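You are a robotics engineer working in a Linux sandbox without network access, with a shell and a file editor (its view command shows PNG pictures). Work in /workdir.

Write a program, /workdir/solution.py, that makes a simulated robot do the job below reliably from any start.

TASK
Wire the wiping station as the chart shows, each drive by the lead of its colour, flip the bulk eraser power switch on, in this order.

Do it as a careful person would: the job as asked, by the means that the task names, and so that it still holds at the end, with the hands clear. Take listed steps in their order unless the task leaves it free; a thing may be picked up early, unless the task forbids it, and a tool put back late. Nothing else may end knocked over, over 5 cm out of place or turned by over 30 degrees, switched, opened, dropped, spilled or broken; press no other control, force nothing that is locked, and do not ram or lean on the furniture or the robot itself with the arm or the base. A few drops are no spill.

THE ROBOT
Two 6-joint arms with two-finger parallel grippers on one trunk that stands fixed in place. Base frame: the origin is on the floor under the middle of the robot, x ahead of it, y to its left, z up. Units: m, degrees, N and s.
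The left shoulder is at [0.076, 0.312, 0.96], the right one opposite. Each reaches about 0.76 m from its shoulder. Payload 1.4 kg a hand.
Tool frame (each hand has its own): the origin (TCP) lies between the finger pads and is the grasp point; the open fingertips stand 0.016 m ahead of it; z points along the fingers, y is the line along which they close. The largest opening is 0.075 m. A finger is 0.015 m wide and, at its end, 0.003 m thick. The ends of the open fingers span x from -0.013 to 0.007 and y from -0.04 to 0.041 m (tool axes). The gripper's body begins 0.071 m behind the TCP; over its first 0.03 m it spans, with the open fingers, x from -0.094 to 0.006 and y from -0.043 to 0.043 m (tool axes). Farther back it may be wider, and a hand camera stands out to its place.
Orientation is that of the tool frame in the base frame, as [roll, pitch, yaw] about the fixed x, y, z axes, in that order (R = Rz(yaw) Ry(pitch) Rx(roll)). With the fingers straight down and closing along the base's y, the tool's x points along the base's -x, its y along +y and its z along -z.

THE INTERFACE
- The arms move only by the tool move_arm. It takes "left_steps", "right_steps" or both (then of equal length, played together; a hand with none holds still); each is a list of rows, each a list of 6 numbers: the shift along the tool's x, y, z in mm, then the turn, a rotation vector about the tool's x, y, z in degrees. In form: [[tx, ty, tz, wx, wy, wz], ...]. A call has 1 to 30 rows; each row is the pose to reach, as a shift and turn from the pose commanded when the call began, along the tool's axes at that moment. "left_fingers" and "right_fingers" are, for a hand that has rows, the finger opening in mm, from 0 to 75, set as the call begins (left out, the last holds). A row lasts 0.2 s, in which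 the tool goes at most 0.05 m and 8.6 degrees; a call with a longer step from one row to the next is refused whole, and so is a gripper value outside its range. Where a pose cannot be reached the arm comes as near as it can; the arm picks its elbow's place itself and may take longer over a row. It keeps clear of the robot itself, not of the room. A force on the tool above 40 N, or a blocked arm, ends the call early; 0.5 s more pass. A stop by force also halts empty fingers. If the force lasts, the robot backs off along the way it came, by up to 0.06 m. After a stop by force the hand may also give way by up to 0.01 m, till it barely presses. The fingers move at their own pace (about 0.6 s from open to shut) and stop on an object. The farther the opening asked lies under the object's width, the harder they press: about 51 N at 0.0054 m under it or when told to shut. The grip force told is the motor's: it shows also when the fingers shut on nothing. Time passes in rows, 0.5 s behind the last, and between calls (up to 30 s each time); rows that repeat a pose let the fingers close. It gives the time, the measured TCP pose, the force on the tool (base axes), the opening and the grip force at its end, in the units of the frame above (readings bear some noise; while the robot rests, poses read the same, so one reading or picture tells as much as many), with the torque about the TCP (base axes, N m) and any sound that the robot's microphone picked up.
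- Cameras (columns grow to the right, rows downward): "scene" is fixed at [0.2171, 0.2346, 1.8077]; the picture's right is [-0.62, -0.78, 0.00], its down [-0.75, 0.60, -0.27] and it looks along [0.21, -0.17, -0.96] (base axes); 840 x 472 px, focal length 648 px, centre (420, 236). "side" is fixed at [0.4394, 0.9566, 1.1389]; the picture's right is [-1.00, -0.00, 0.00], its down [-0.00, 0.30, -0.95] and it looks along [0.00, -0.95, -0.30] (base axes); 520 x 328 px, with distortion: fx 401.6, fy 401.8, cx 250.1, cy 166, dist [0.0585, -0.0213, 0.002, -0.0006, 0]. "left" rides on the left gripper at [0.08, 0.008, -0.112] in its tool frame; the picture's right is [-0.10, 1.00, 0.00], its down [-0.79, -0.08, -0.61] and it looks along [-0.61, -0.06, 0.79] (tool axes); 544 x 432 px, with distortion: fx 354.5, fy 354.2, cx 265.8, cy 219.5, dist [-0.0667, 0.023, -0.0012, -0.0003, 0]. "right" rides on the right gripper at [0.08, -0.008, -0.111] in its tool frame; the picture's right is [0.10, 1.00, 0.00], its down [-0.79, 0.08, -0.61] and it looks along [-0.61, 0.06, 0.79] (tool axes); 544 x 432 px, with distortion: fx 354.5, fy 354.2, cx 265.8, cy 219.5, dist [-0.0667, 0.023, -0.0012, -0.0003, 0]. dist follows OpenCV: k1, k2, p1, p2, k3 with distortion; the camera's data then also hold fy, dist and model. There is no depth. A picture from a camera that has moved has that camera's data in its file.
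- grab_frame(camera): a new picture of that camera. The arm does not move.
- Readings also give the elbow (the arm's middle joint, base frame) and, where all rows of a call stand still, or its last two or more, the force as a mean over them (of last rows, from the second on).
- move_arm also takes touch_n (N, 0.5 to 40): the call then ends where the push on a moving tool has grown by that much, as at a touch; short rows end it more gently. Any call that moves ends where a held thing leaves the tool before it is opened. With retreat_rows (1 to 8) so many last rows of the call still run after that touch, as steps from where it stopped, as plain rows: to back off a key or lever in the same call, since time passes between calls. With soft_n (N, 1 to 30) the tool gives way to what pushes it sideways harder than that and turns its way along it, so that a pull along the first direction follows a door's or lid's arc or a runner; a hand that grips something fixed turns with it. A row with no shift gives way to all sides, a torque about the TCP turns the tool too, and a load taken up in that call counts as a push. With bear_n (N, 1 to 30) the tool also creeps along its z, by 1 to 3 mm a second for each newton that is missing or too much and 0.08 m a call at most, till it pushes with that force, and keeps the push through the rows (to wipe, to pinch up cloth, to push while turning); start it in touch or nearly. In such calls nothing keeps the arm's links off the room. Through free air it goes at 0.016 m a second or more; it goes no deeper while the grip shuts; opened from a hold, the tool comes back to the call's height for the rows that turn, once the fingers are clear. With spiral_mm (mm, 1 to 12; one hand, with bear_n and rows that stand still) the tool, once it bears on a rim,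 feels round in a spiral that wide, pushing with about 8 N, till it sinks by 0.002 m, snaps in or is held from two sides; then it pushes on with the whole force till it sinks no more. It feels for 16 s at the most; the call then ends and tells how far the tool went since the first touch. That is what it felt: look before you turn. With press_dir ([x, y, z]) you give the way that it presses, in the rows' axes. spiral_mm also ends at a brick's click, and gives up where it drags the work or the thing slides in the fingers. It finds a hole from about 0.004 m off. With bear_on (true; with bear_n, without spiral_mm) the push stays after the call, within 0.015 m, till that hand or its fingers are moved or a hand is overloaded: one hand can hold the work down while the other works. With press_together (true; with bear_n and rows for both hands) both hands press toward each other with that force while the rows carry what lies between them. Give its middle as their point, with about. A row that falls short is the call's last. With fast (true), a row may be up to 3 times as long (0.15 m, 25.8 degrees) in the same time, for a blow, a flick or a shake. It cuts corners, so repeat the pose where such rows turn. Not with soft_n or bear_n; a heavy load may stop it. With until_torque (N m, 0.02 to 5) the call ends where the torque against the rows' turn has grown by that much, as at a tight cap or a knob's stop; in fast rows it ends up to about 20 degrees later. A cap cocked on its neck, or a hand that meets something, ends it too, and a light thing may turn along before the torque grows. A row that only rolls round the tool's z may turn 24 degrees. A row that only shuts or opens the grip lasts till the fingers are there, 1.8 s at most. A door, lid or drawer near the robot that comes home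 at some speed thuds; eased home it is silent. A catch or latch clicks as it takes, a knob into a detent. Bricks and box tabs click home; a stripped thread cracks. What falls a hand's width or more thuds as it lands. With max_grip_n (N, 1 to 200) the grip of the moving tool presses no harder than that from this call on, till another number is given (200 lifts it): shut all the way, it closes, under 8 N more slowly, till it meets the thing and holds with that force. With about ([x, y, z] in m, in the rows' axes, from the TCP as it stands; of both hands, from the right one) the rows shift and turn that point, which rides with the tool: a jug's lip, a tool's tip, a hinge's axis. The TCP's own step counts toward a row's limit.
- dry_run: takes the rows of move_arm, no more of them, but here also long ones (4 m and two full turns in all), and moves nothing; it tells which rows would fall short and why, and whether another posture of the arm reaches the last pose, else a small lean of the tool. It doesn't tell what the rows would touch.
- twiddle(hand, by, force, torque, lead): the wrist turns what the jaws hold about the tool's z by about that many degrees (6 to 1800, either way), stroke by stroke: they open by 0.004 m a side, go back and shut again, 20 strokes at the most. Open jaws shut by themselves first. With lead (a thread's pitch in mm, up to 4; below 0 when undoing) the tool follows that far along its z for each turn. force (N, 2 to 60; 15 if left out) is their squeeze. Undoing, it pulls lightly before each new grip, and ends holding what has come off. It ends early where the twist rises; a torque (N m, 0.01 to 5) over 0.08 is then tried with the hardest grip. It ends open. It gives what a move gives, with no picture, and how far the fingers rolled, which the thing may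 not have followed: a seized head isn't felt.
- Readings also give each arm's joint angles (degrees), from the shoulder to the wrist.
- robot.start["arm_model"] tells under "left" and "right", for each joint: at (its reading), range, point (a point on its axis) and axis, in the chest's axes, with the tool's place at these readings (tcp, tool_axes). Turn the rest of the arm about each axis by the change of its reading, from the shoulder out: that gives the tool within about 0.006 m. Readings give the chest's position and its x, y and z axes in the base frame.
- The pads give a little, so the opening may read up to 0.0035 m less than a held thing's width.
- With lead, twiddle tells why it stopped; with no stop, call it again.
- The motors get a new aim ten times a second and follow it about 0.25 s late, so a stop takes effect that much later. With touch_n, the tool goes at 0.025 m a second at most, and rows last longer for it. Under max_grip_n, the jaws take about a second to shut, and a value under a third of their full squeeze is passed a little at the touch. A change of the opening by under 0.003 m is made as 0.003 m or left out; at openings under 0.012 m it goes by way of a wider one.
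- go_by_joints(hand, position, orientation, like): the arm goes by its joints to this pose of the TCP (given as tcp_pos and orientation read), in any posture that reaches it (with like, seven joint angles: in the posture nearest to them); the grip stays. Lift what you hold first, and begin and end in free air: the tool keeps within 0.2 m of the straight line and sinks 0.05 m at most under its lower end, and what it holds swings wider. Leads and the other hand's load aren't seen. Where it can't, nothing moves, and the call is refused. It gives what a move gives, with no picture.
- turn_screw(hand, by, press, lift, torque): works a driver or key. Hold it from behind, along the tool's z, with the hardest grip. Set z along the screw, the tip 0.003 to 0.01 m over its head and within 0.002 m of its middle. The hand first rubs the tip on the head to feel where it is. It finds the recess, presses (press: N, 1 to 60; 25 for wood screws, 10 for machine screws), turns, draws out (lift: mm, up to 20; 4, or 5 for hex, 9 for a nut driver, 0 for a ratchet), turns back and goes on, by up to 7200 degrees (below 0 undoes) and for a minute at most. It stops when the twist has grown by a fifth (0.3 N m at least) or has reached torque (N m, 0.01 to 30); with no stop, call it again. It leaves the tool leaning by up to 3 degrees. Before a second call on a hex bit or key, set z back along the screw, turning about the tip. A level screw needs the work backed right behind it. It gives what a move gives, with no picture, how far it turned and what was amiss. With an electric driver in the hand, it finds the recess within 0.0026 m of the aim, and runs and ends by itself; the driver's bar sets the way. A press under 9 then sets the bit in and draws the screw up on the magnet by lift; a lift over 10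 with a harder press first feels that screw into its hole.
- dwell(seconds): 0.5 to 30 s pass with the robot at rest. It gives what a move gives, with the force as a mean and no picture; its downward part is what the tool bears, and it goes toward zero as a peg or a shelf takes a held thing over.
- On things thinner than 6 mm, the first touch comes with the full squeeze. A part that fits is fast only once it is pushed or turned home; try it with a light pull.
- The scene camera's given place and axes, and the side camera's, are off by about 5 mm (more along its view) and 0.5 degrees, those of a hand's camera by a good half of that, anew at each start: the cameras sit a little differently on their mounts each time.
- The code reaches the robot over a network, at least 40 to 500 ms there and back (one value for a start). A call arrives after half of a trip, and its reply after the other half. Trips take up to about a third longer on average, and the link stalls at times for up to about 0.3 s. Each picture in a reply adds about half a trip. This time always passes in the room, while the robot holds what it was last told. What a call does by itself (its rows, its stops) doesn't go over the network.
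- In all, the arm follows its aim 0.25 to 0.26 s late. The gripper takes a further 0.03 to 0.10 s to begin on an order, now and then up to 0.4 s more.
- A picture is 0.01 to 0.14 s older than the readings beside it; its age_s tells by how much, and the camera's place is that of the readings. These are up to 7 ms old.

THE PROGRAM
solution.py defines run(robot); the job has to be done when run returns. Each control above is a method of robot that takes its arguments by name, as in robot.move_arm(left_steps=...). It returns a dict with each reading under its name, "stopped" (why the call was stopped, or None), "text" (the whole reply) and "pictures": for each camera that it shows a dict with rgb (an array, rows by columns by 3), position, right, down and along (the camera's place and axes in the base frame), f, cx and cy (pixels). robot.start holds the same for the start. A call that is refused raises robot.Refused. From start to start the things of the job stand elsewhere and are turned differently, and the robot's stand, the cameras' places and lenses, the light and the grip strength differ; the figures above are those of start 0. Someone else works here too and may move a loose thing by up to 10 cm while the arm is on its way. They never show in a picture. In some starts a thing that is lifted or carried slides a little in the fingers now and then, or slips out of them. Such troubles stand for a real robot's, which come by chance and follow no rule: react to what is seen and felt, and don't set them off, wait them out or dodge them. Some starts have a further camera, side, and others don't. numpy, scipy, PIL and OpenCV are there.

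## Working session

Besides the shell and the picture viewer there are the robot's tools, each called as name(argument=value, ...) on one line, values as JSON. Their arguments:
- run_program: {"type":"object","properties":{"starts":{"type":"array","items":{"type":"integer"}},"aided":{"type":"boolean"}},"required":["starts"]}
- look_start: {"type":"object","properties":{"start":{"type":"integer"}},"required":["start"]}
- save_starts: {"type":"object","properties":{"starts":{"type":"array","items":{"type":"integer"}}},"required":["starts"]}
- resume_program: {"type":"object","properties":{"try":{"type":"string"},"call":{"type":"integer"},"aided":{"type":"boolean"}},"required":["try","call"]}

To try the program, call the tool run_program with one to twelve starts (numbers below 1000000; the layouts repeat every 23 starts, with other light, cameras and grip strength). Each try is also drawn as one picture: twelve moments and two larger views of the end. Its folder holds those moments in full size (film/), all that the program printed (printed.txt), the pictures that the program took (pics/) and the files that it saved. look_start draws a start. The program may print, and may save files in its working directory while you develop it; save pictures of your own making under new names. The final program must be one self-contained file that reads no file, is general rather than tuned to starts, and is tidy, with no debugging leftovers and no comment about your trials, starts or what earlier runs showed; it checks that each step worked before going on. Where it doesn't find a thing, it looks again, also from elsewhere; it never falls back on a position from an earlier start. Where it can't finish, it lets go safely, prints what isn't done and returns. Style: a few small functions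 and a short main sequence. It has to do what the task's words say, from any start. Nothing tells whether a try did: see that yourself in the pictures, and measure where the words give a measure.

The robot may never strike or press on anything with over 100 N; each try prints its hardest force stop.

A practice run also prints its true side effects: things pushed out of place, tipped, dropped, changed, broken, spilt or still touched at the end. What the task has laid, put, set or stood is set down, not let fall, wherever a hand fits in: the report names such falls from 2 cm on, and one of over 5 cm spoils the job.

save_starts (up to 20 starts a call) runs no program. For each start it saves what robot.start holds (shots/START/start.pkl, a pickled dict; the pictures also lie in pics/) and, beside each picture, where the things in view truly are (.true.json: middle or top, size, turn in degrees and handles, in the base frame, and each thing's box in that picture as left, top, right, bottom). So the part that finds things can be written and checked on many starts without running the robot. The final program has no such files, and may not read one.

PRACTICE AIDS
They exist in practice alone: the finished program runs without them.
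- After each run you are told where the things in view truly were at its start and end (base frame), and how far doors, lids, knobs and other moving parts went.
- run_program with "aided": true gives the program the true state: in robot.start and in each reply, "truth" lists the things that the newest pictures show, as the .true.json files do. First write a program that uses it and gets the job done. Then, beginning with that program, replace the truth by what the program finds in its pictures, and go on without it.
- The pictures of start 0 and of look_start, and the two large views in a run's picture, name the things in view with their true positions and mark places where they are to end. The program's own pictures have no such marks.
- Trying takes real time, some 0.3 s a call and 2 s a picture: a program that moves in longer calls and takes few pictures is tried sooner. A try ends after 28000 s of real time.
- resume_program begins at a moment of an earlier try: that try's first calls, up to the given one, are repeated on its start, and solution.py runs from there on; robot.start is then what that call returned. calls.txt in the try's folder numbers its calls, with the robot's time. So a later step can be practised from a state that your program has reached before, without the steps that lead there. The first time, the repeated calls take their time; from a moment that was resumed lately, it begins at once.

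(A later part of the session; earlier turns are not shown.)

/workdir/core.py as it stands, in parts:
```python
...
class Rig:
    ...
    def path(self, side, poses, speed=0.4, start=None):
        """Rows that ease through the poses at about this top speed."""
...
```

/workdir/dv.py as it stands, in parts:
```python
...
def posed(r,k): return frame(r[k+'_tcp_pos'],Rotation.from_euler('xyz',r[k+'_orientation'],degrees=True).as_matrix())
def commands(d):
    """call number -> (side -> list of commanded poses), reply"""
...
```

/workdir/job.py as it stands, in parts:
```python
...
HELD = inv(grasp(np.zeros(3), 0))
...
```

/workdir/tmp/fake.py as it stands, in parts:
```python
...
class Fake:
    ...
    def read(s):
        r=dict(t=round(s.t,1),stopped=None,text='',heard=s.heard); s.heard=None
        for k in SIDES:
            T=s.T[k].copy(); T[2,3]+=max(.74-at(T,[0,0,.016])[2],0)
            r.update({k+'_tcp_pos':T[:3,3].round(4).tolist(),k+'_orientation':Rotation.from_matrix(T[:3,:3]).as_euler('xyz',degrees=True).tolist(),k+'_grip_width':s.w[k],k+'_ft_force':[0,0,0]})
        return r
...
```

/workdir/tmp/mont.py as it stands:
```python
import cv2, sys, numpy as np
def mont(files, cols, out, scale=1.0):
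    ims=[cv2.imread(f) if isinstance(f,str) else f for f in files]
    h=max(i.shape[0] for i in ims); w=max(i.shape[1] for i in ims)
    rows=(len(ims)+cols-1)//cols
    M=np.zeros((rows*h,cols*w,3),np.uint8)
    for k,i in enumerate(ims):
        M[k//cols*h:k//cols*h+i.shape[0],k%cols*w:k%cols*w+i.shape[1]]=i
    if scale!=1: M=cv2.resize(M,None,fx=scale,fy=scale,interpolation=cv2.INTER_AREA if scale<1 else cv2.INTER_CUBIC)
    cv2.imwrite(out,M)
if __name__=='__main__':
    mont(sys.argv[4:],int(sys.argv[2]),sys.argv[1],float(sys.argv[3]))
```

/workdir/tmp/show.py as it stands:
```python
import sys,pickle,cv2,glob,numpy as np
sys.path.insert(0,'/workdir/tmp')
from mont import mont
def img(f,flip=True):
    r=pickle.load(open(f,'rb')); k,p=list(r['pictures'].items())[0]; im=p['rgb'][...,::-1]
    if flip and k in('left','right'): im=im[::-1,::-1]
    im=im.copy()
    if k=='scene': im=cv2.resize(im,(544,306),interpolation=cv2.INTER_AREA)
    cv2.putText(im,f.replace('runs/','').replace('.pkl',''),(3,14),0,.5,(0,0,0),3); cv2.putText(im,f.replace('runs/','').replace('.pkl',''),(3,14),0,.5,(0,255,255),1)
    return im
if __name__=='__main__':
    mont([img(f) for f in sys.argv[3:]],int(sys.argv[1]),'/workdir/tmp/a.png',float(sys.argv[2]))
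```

View /workdir/tmp/a.png

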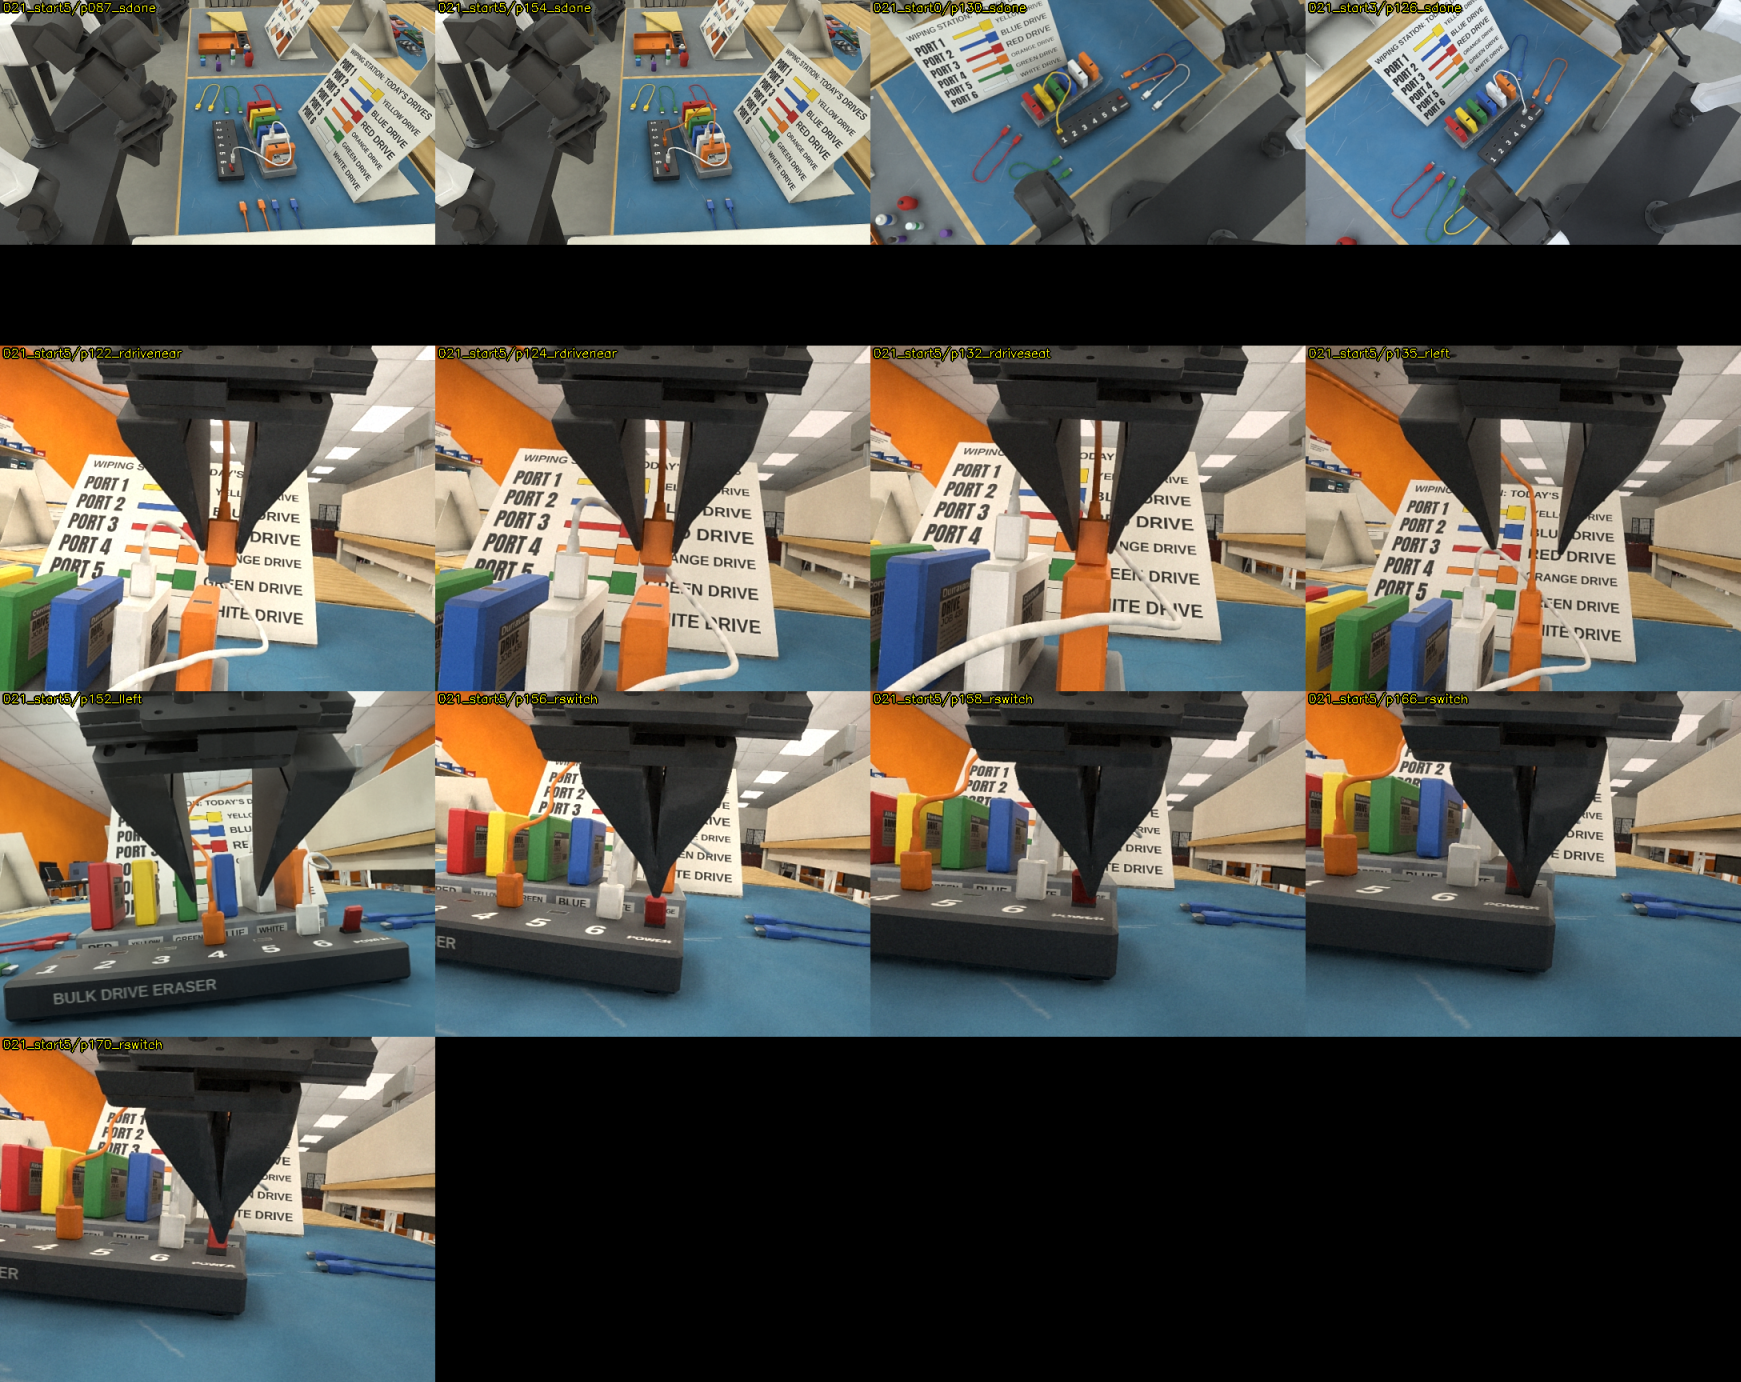

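View /workdir/runs/021_start5/film/11_226s.png

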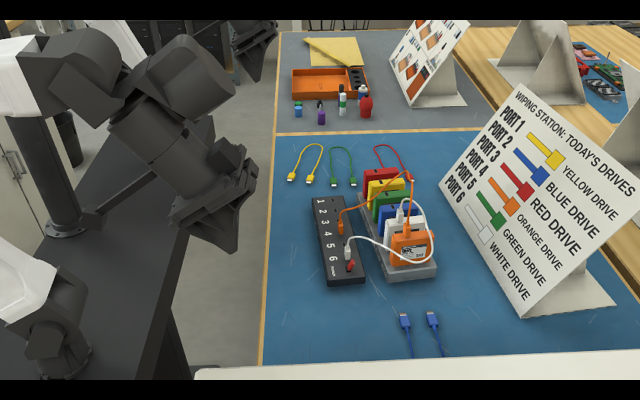

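```bash
cd /workdir && for s in 0 1 2; do echo "== $s"; grep -v '^  #' runs/021_start$s/log.txt | grep 'hang\|CAUGHT\|present\|CHECK' | cut -c1-110 | tail -$((s==0?19:24)); done; python3 tmp/show.py 5 0.64 $(ls runs/021_start0/p*held.pkl | sed -n '1p;2p;5p') $(ls runs/021_start0/p*hang.pkl | tail -16 | sed -n '1p;2p;3p;5p') $(ls runs/021_start1/p*held.pkl | tail -3) $(ls runs/021_start2/p*held.pkl | sed -n '2p;4p;5p;7p') $(ls runs/021_start2/p*hang.pkl | tail -16 | sed -n '1p;3p;4p') $(ls runs/021_start7/p*held.pkl | tail -3)
```

```text
== 0
CAUGHT 0.0161 -2.9 0.004 0.004500000000000006 TRUE [0.392, 0.041, 0.854] y48 t4
CHECK first 182
  hang [ 0.4451 -0.0151  0.8615] 1 [0.96 0.85] TRUE [0.42, 0.017, 0.878] y16 t48
  present [  0.   0. -40.] [-0.0501  0.0451  0.0135]
  hang [0.477  0.0335 0.8429] -83 [0.43 0.49] TRUE [0.402, 0.07, 0.888] y-22 t48
  hang [0.4992 0.1002 0.8317] -113 [0.55 0.7 ] TRUE [0.402, 0.07, 0.888] y-22 t48
  hang [0.431  0.0349 0.883 ] -125 [0.52 0.44] TRUE [0.402, 0.07, 0.888] y-22 t48
  hang [0.4411 0.0261 0.899 ] -127 [0.59 0.39] TRUE [0.402, 0.07, 0.888] y-22 t48
  hang [0.4864 0.028  0.8571] -84 [0.44 0.33] TRUE [0.402, 0.07, 0.888] y-22 t48
  hang [0.4788 0.0362 0.8395] -57 [0.44 0.51] TRUE [0.402, 0.07, 0.888] y-22 t48
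  hang [0.5004 0.0975 0.8318] -110 [0.57 0.71] TRUE [0.402, 0.07, 0.888] y-22 t48
  hang [0.4308 0.0351 0.8805] -118 [0.47 0.42] TRUE [0.402, 0.07, 0.888] y-22 t48
  hang [0.4603 0.009  0.9066] -113 [0.7  0.39] TRUE [0.402, 0.07, 0.888] y-22 t48
  hang [0.484  0.0299 0.8543] -78 [0.42 0.35] TRUE [0.402, 0.07, 0.888] y-22 t48
  hang [0.4788 0.0364 0.8424] -57 [0.45 0.48] TRUE [0.402, 0.07, 0.888] y-22 t48
  hang [0.4618 0.1164 0.8565] -114 [0.5  0.68] TRUE [0.402, 0.07, 0.888] y-22 t48
  hang [0.4118 0.044  0.8893] -109 [0.52 0.4 ] TRUE [0.402, 0.07, 0.888] y-22 t48
  hang [0.4497 0.0103 0.8589] -114 [0.28 0.44] TRUE [0.402, 0.07, 0.888] y-22 t48
  hang [0.4849 0.0279 0.8563] -80 [0.45 0.36] TRUE [0.402, 0.07, 0.888] y-22 t48
== 1
  hang [0.3968 0.023  0.845 ] -41 [1.28 0.8 ] TRUE [0.398, 0.022, 0.843] y-38 t4
  hang [0.3963 0.0216 0.8422] -39 [1.3  0.74] TRUE [0.396, 0.022, 0.841] y-37 t4
CAUGHT 0.016 -2.9 0.004 0.003 TRUE [0.395, 0.021, 0.84] y-37 t1
CHECK first 45
  hang [0.3804 0.0239 0.8866] 92 [1.17 0.68] TRUE [0.389, 0.016, 0.873] y-84 t13
  hang [0.3764 0.0193 0.8845] 96 [1.11 0.63] TRUE [0.389, 0.016, 0.873] y-84 t13
  hang [0.3796 0.0181 0.8846] 92 [1.15 0.78] TRUE [0.389, 0.016, 0.873] y-84 t13
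CAUGHT 0.0 2.7 0.004 0.003 TRUE [0.398, 0.034, 0.869] y-82 t12
  hang [0.3816 0.0291 0.8807] 98 [1.03 0.65] TRUE [0.393, 0.029, 0.869] y-82 t12
  hang [0.3783 0.0329 0.8785] 88 [0.87 0.67] TRUE [0.389, 0.026, 0.869] y-82 t13
  hang [0.3809 0.0341 0.8819] 95 [0.86 0.48] TRUE [0.389, 0.026, 0.869] y-82 t13
  hang [0.3777 0.0384 0.8811] 100 [0.93 0.6 ] TRUE [0.389, 0.026, 0.869] y-82 t13
  hang [0.3783 0.0316 0.8804] 95 [0.9  0.68] TRUE [0.389, 0.026, 0.869] y-82 t13
  hang [0.3818 0.029  0.8821] 96 [1.05 0.67] TRUE [0.389, 0.026, 0.869] y-82 t13
CAUGHT 0.0 -4.5 0.007 0.003 TRUE [0.401, 0.02, 0.868] y-72 t12
  hang [0.384  0.0291 0.8955] 8 [0.33 0.27] TRUE [0.429, 0.028, 0.869] y-77 t5
  hang [0.3946 0.0381 0.8807] 113 [0.98 0.52] TRUE [0.403, 0.027, 0.868] y-79 t10
  present [  0.   0. -20.] [ 0.0004 -0.0081 -0.0057]
  hang [0.3751 0.0332 0.8702] 71 [0.95 0.66] TRUE [0.383, 0.021, 0.858] y80 t13
  hang [0.3742 0.0281 0.8711] 83 [1.1  0.66] TRUE [0.383, 0.021, 0.858] y80 t13
  hang [0.3708 0.028  0.8683] 84 [1.08 0.68] TRUE [0.383, 0.021, 0.858] y80 t13
CAUGHT 0.0 5.7 0.01 0.003 TRUE [0.364, 0.05, 0.854] y-84 t12
  hang [0.3762 0.0432 0.8695] 83 [0.96 0.46] TRUE [0.387, 0.039, 0.858] y80 t15
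  hang [0.3716 0.0376 0.8689] 84 [0.99 0.6 ] TRUE [0.383, 0.029, 0.858] y80 t14
== 2
CAUGHT 0.0186 2.7 0.004 0.005820000000000002 TRUE [0.366, 0.005, 0.898] y52 t12
  hang [0.3701 0.0096 0.8942] 34 [0.86 1.01] TRUE [0.368, 0.007, 0.892] y38 t4
CAUGHT 0.0165 -4.5 0.004 0.007440000000000003 TRUE [0.367, 0.008, 0.892] y37 t2
CHECK first 57
  hang [0.3757 0.0032 0.8695] -58 [0.92 1.1 ] TRUE [0.369, 0.028, 0.858] y-56 t10
  hang [0.369  0.0054 0.8705] -61 [0.92 1.06] TRUE [0.369, 0.028, 0.858] y-57 t10
  hang [0.3707 0.0056 0.8705] -57 [0.88 1.07] TRUE [0.369, 0.028, 0.858] y-57 t10
CAUGHT 0.0246 13.5 0.004 0.003 TRUE [0.36, 0.036, 0.864] y10 t9
  hang [0.3789 0.0033 0.8685] -66 [0.85 0.98] TRUE [0.377, 0.026, 0.856] y-65 t6
  hang [0.3782 0.0026 0.8665] -58 [0.84 1.09] TRUE [0.377, 0.026, 0.856] y-66 t6
CAUGHT 0.0249 12.1 0.004 0.0066 TRUE [0.373, 0.028, 0.861] y9 t6
  hang [ 0.3883 -0.0008  0.8681] -63 [0.83 1.14] TRUE [0.386, 0.022, 0.855] y-69 t6
  hang [0.3791 0.0045 0.8669] -58 [0.78 1.07] TRUE [0.379, 0.025, 0.855] y-69 t6
  hang [0.3789 0.0018 0.8688] -67 [0.86 1.09] TRUE [0.379, 0.025, 0.855] y-69 t6
CAUGHT 0.0232 11.3 0.004 0.0102 TRUE [0.373, 0.032, 0.866] y-11 t7
  hang [ 0.386  -0.0039  0.8671] -79 [0.85 0.99] TRUE [0.384, 0.019, 0.855] y-72 t7
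  hang [0.3777 0.0026 0.8642] -84 [0.88 1.16] TRUE [0.378, 0.024, 0.856] y-72 t6
  hang [0.3773 0.0055 0.8648] -81 [0.89 1.13] TRUE [0.378, 0.025, 0.856] y-72 t6
CAUGHT 0.0249 4.9 0.004 0.0138 TRUE [0.375, 0.024, 0.865] y6 t3
  hang [ 0.3845 -0.0054  0.865 ] -86 [0.95 1.11] TRUE [0.384, 0.016, 0.855] y-74 t7
  hang [ 0.3776 -0.      0.8605] -67 [0.9  1.14] TRUE [0.378, 0.023, 0.854] y-76 t6
  hang [ 0.3771 -0.0025  0.8653] -80 [0.85 1.03] TRUE [0.376, 0.024, 0.855] y-75 t6
  hang [0.3759 0.005  0.8649] -85 [0.91 1.22] TRUE [0.376, 0.024, 0.855] y-75 t6
  hang [0.3763 0.0013 0.862 ] -67 [0.9  1.19] TRUE [0.376, 0.024, 0.855] y-75 t6
```

View /workdir/tmp/a.png

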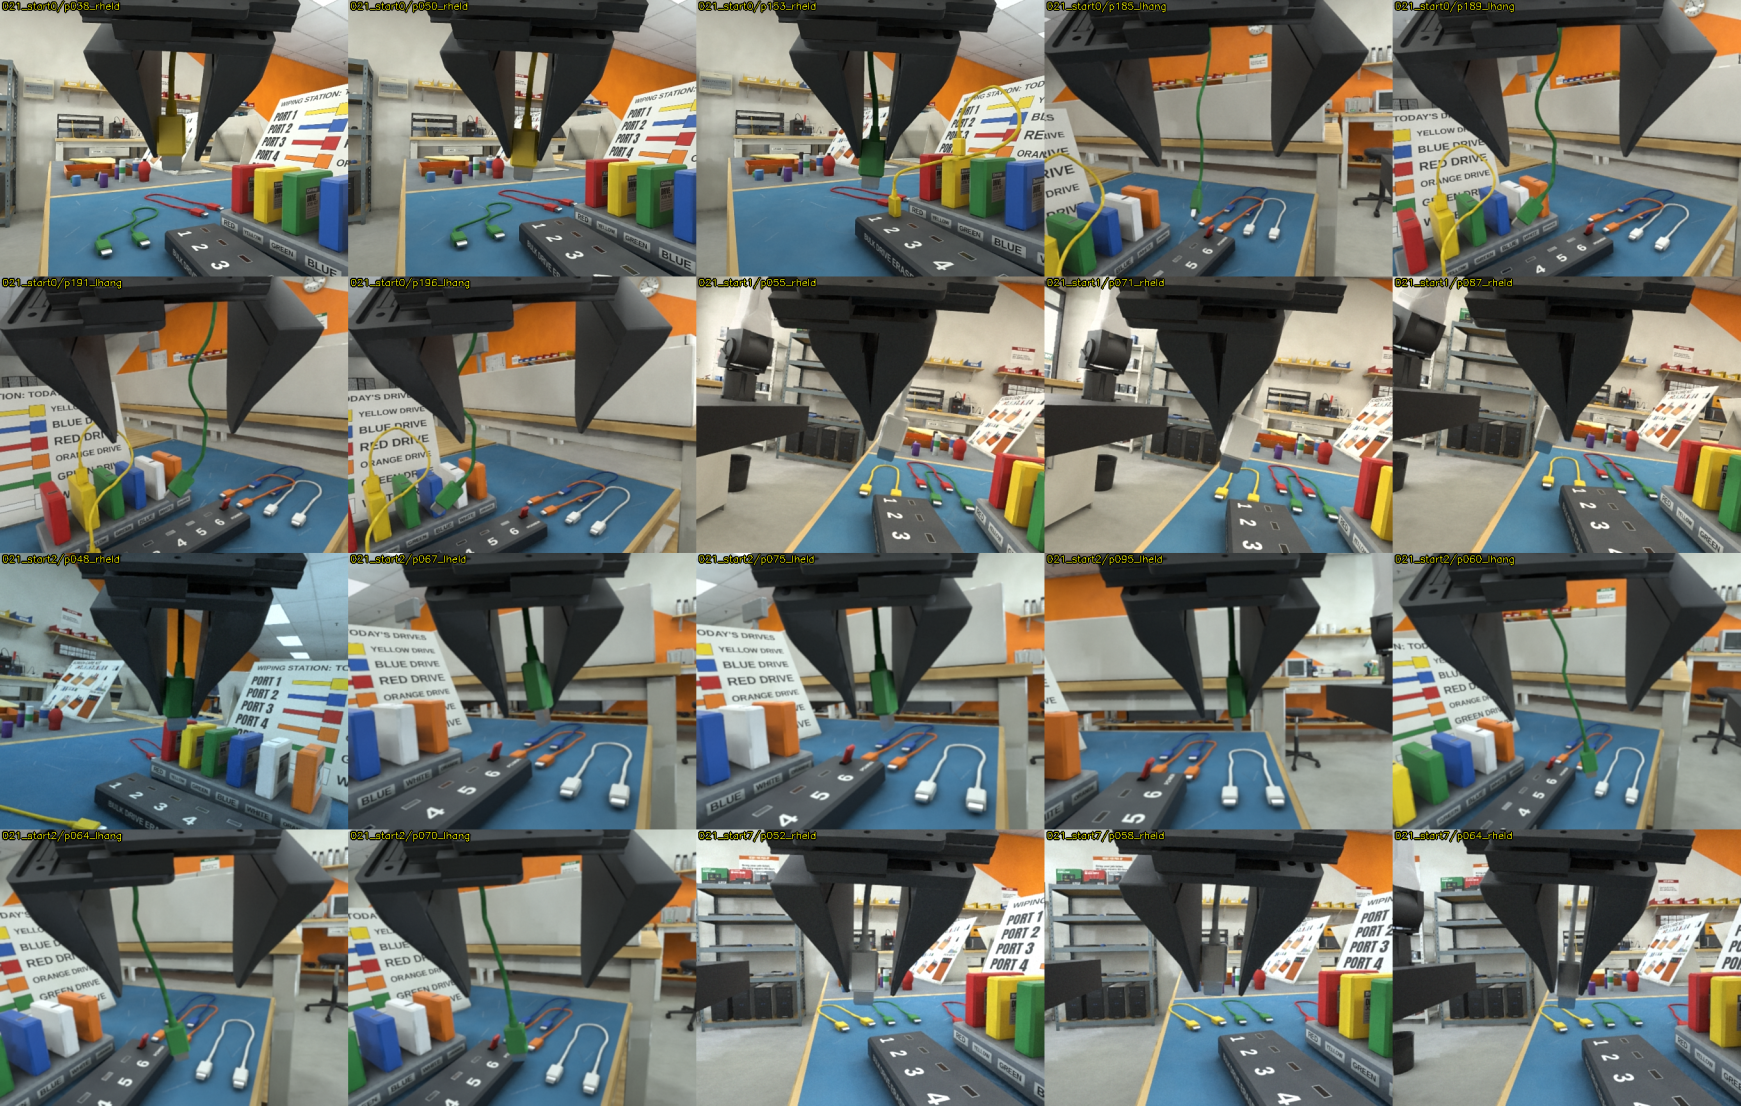

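```bash
cd /workdir
cat > tmp/i7.py <<'E'
import sys; sys.path.insert(0,'/workdir')
from dv import *
from job import *
import re
np.set_printoptions(precision=1,suppress=True,linewidth=170,floatmode='fixed')
for n in range(8):
    d=f'runs/021_start{n}'; L=open(d+'/log.txt').read().split('\n'); C=commands(d)
    last=None; out={}
    for i,l in enumerate(L):
        m=re.match(r'\s+#(\d+) move t=\S+ \S+ (\w):',l)
        if m: k,side=int(m.group(1)),{'l':'left','r':'right'}[m.group(2)]
        if l.startswith('  hang'): p=np.array(re.search(r'\[(.*?)\]',l).group(1).split(),float)
        if l.startswith('CAUGHT'):
            T=posed(C[k-1][1],side); e=at(inv(T@HELD),p)*1000
            print(n,side[0],'w',l.split()[1],'high',l.split()[2],'pred',e,'cmd',at(inv(C[k-1][0][side][-1]@HELD),p)*1000)
        if l.startswith('   held'): h=l
        if 'depths' in l and len(re.search(r'\[(.*?)\]',l).group(1).split())==2 and ' land' in L[i-1] : print('      ->',side[0],L[i-1].split()[0],h.strip(),l.split('miss')[0].strip())
E
python3 tmp/i7.py | awk '!(/->/ && /hub/ && seen[$2 $5 $6 $7]++)' | cut -c1-120
```

```text
0 r w 0.0242 high 3.9 pred [-3.8 -0.8  1.7] cmd [-4.1  0.0 -3.0]
0 r w 0.0172 high -2.5 pred [-2.1 -0.9 -1.0] cmd [-4.0  0.0 -5.4]
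0 r w 0.0161 high 0.1 pred [-0.2  0.6  0.8] cmd [-4.0 -0.0 -3.8]
0 l w 0.0161 high -3.5 pred [-1.3 -1.2 -0.5] cmd [-4.0  0.1 -3.0]
      -> l drive held [-0.   0.  -3.1] depths [2.55 2.4 ]
      -> r hub held [-0.   0.   0.1] depths [-9.  -2.1]
      -> r hub held [-0.   0.   0.3] depths [-2.25  0.6 ]
0 r w 0.0161 high -9.5 pred [-1.3 -0.5 -0.8] cmd [-4.0  0.0 -3.9]
0 r w 0.0161 high 2.5 pred [-2.6 -0.4  2.1] cmd [-3.9 -0.0 -0.3]
0 r w 0.0161 high 4.5 pred [-2.8 -0.5  3.5] cmd [-4.0 -0.0 -1.8]
0 r w 0.0161 high -2.9 pred [-0.7  0.0 -0.6] cmd [-4.0  0.0 -4.5]
1 l w 0.016 high -2.9 pred [-1.3  0.3  0.2] cmd [-4.0 -0.0 -3.0]
1 r w 0.0 high 2.7 pred [-3.0 -1.3  1.2] cmd [-4.0  0.0 -3.0]
1 r w 0.0 high -4.5 pred [-5.9 -1.6  0.3] cmd [-7.0 -0.0 -3.0]
1 r w 0.0 high 5.7 pred [-9.3 -1.4  0.3] cmd [-10.0  -0.0  -3.0]
2 r w 0.0162 high 4.7 pred [0.0 1.0 3.4] cmd [-4.0  0.0 -3.0]
2 r w 0.0186 high 2.7 pred [-1.6  0.4 -3.1] cmd [-4.0 -0.0 -5.8]
2 r w 0.0165 high -4.5 pred [-1.4 -0.1 -4.7] cmd [-4.0  0.0 -7.4]
2 l w 0.0246 high 13.5 pred [-2.3  0.3  0.8] cmd [-4.0 -0.0 -3.0]
2 l w 0.0249 high 12.1 pred [-2.8 -1.0 -4.6] cmd [-4.0 -0.0 -6.6]
2 l w 0.0232 high 11.3 pred [-2.7  1.6 -4.2] cmd [ -4.0  -0.1 -10.2]
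2 l w 0.0249 high 4.9 pred [-1.6  0.7 -9.2] cmd [ -4.0  -0.1 -13.8]
3 l w 0.0163 high 5.7 pred [-3.3 -1.0 -1.7] cmd [-4.1 -0.0 -3.0]
3 l w 0.0159 high -3.1 pred [-2.0 -0.2 -2.8] cmd [-4.0 -0.0 -6.4]
3 r w 0.0163 high 1.9 pred [-1.2 -0.5  2.0] cmd [-4.0  0.0 -3.0]
      -> l drive held [-0.   0.  -3.1] depths [4.5  4.35]
      -> r hub held [-0.   0.   1.9] depths [7.2  4.35]
4 r w 0.0161 high -1.5 pred [-0.7  0.4  2.3] cmd [-4.0  0.0 -3.0]
4 l w 0.0161 high -3.5 pred [-2.3 -1.0 -0.8] cmd [-4.0  0.0 -3.0]
      -> l drive held [-0.   0.  -3.3] depths [1.2  1.05]
      -> r hub held [-0.   0.  -1.3] depths [0.9 9. ]
      -> r hub held [-0.   0.  -1.1] depths [-8.4  -6.45]
5 l w 0.0161 high -2.7 pred [-0.9  0.5  1.5] cmd [-4.0  0.0 -3.0]
5 r w 0.0163 high -0.3 pred [-1.3 -0.7  1.2] cmd [-4.0 -0.0 -3.0]
      -> r hub held [-0.   0.  -0.3] depths [2.55 2.85]
5 l w 0.0161 high -0.5 pred [-1.5  0.3  3.6] cmd [-4.0  0.0 -1.4]
5 r w 0.0161 high -4.5 pred [-2.9  0.0  0.4] cmd [-4.0  0.0 -2.8]
      -> r drive held [-0.   0.  -4.3] depths [3.  2.7]
      -> l hub held [ 0.   0.  -0.5] depths [-1.5  -1.65]
6 r w 0.0163 high -0.1 pred [-1.9 -0.8  0.2] cmd [-4.0  0.0 -3.0]
6 l w 0.0163 high -1.1 pred [-1.9  0.5 -0.4] cmd [-4.0  0.0 -3.0]
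      -> l drive held [-0.   0.  -0.9] depths [-0.6 -2.4]
      -> r hub held [-0.   0.  -0.1] depths [-3.15 -1.5 ]
7 l w 0.0164 high -1.3 pred [-0.9  1.2  1.2] cmd [-4.0 -0.1 -3.0]
7 r w 0.0259 high -3.9 pred [-3.1 -1.9 -0.2] cmd [-4.0  0.0 -3.0]
7 r w 0.0259 high 10.1 pred [-3.7 -1.0  2.3] cmd [-4.0 -0.0 -0.7]
7 r w 0.0154 high 1.9 pred [-2.4 -1.9 -0.3] cmd [-4.0  0.0 -4.2]
      -> l drive held [-0.   0.  -1.3] depths [4.8 4.8]
      -> r hub held [0.  0.  2.9] depths [9. 9.]
      -> r hub held [0.  0.  3.5] depths [9. 9.]
```

```bash
cd /workdir && ls && wc -l *.py
```

```text
__pycache__
chart.py
core.py
dev.py
dev2.py
dev3.py
devx.py
dv.py
job.py
kin.py
leads.py
pics
plug.py
runs
shots
solution.py
start0
station.py
tmp
vis.py
   32 chart.py
  158 core.py
   40 dev.py
   65 dev2.py
    9 dev3.py
   33 devx.py
   85 dv.py
  452 job.py
   45 kin.py
  108 leads.py
   57 plug.py
   18 solution.py
  100 station.py
  139 vis.py
 1341 total
```

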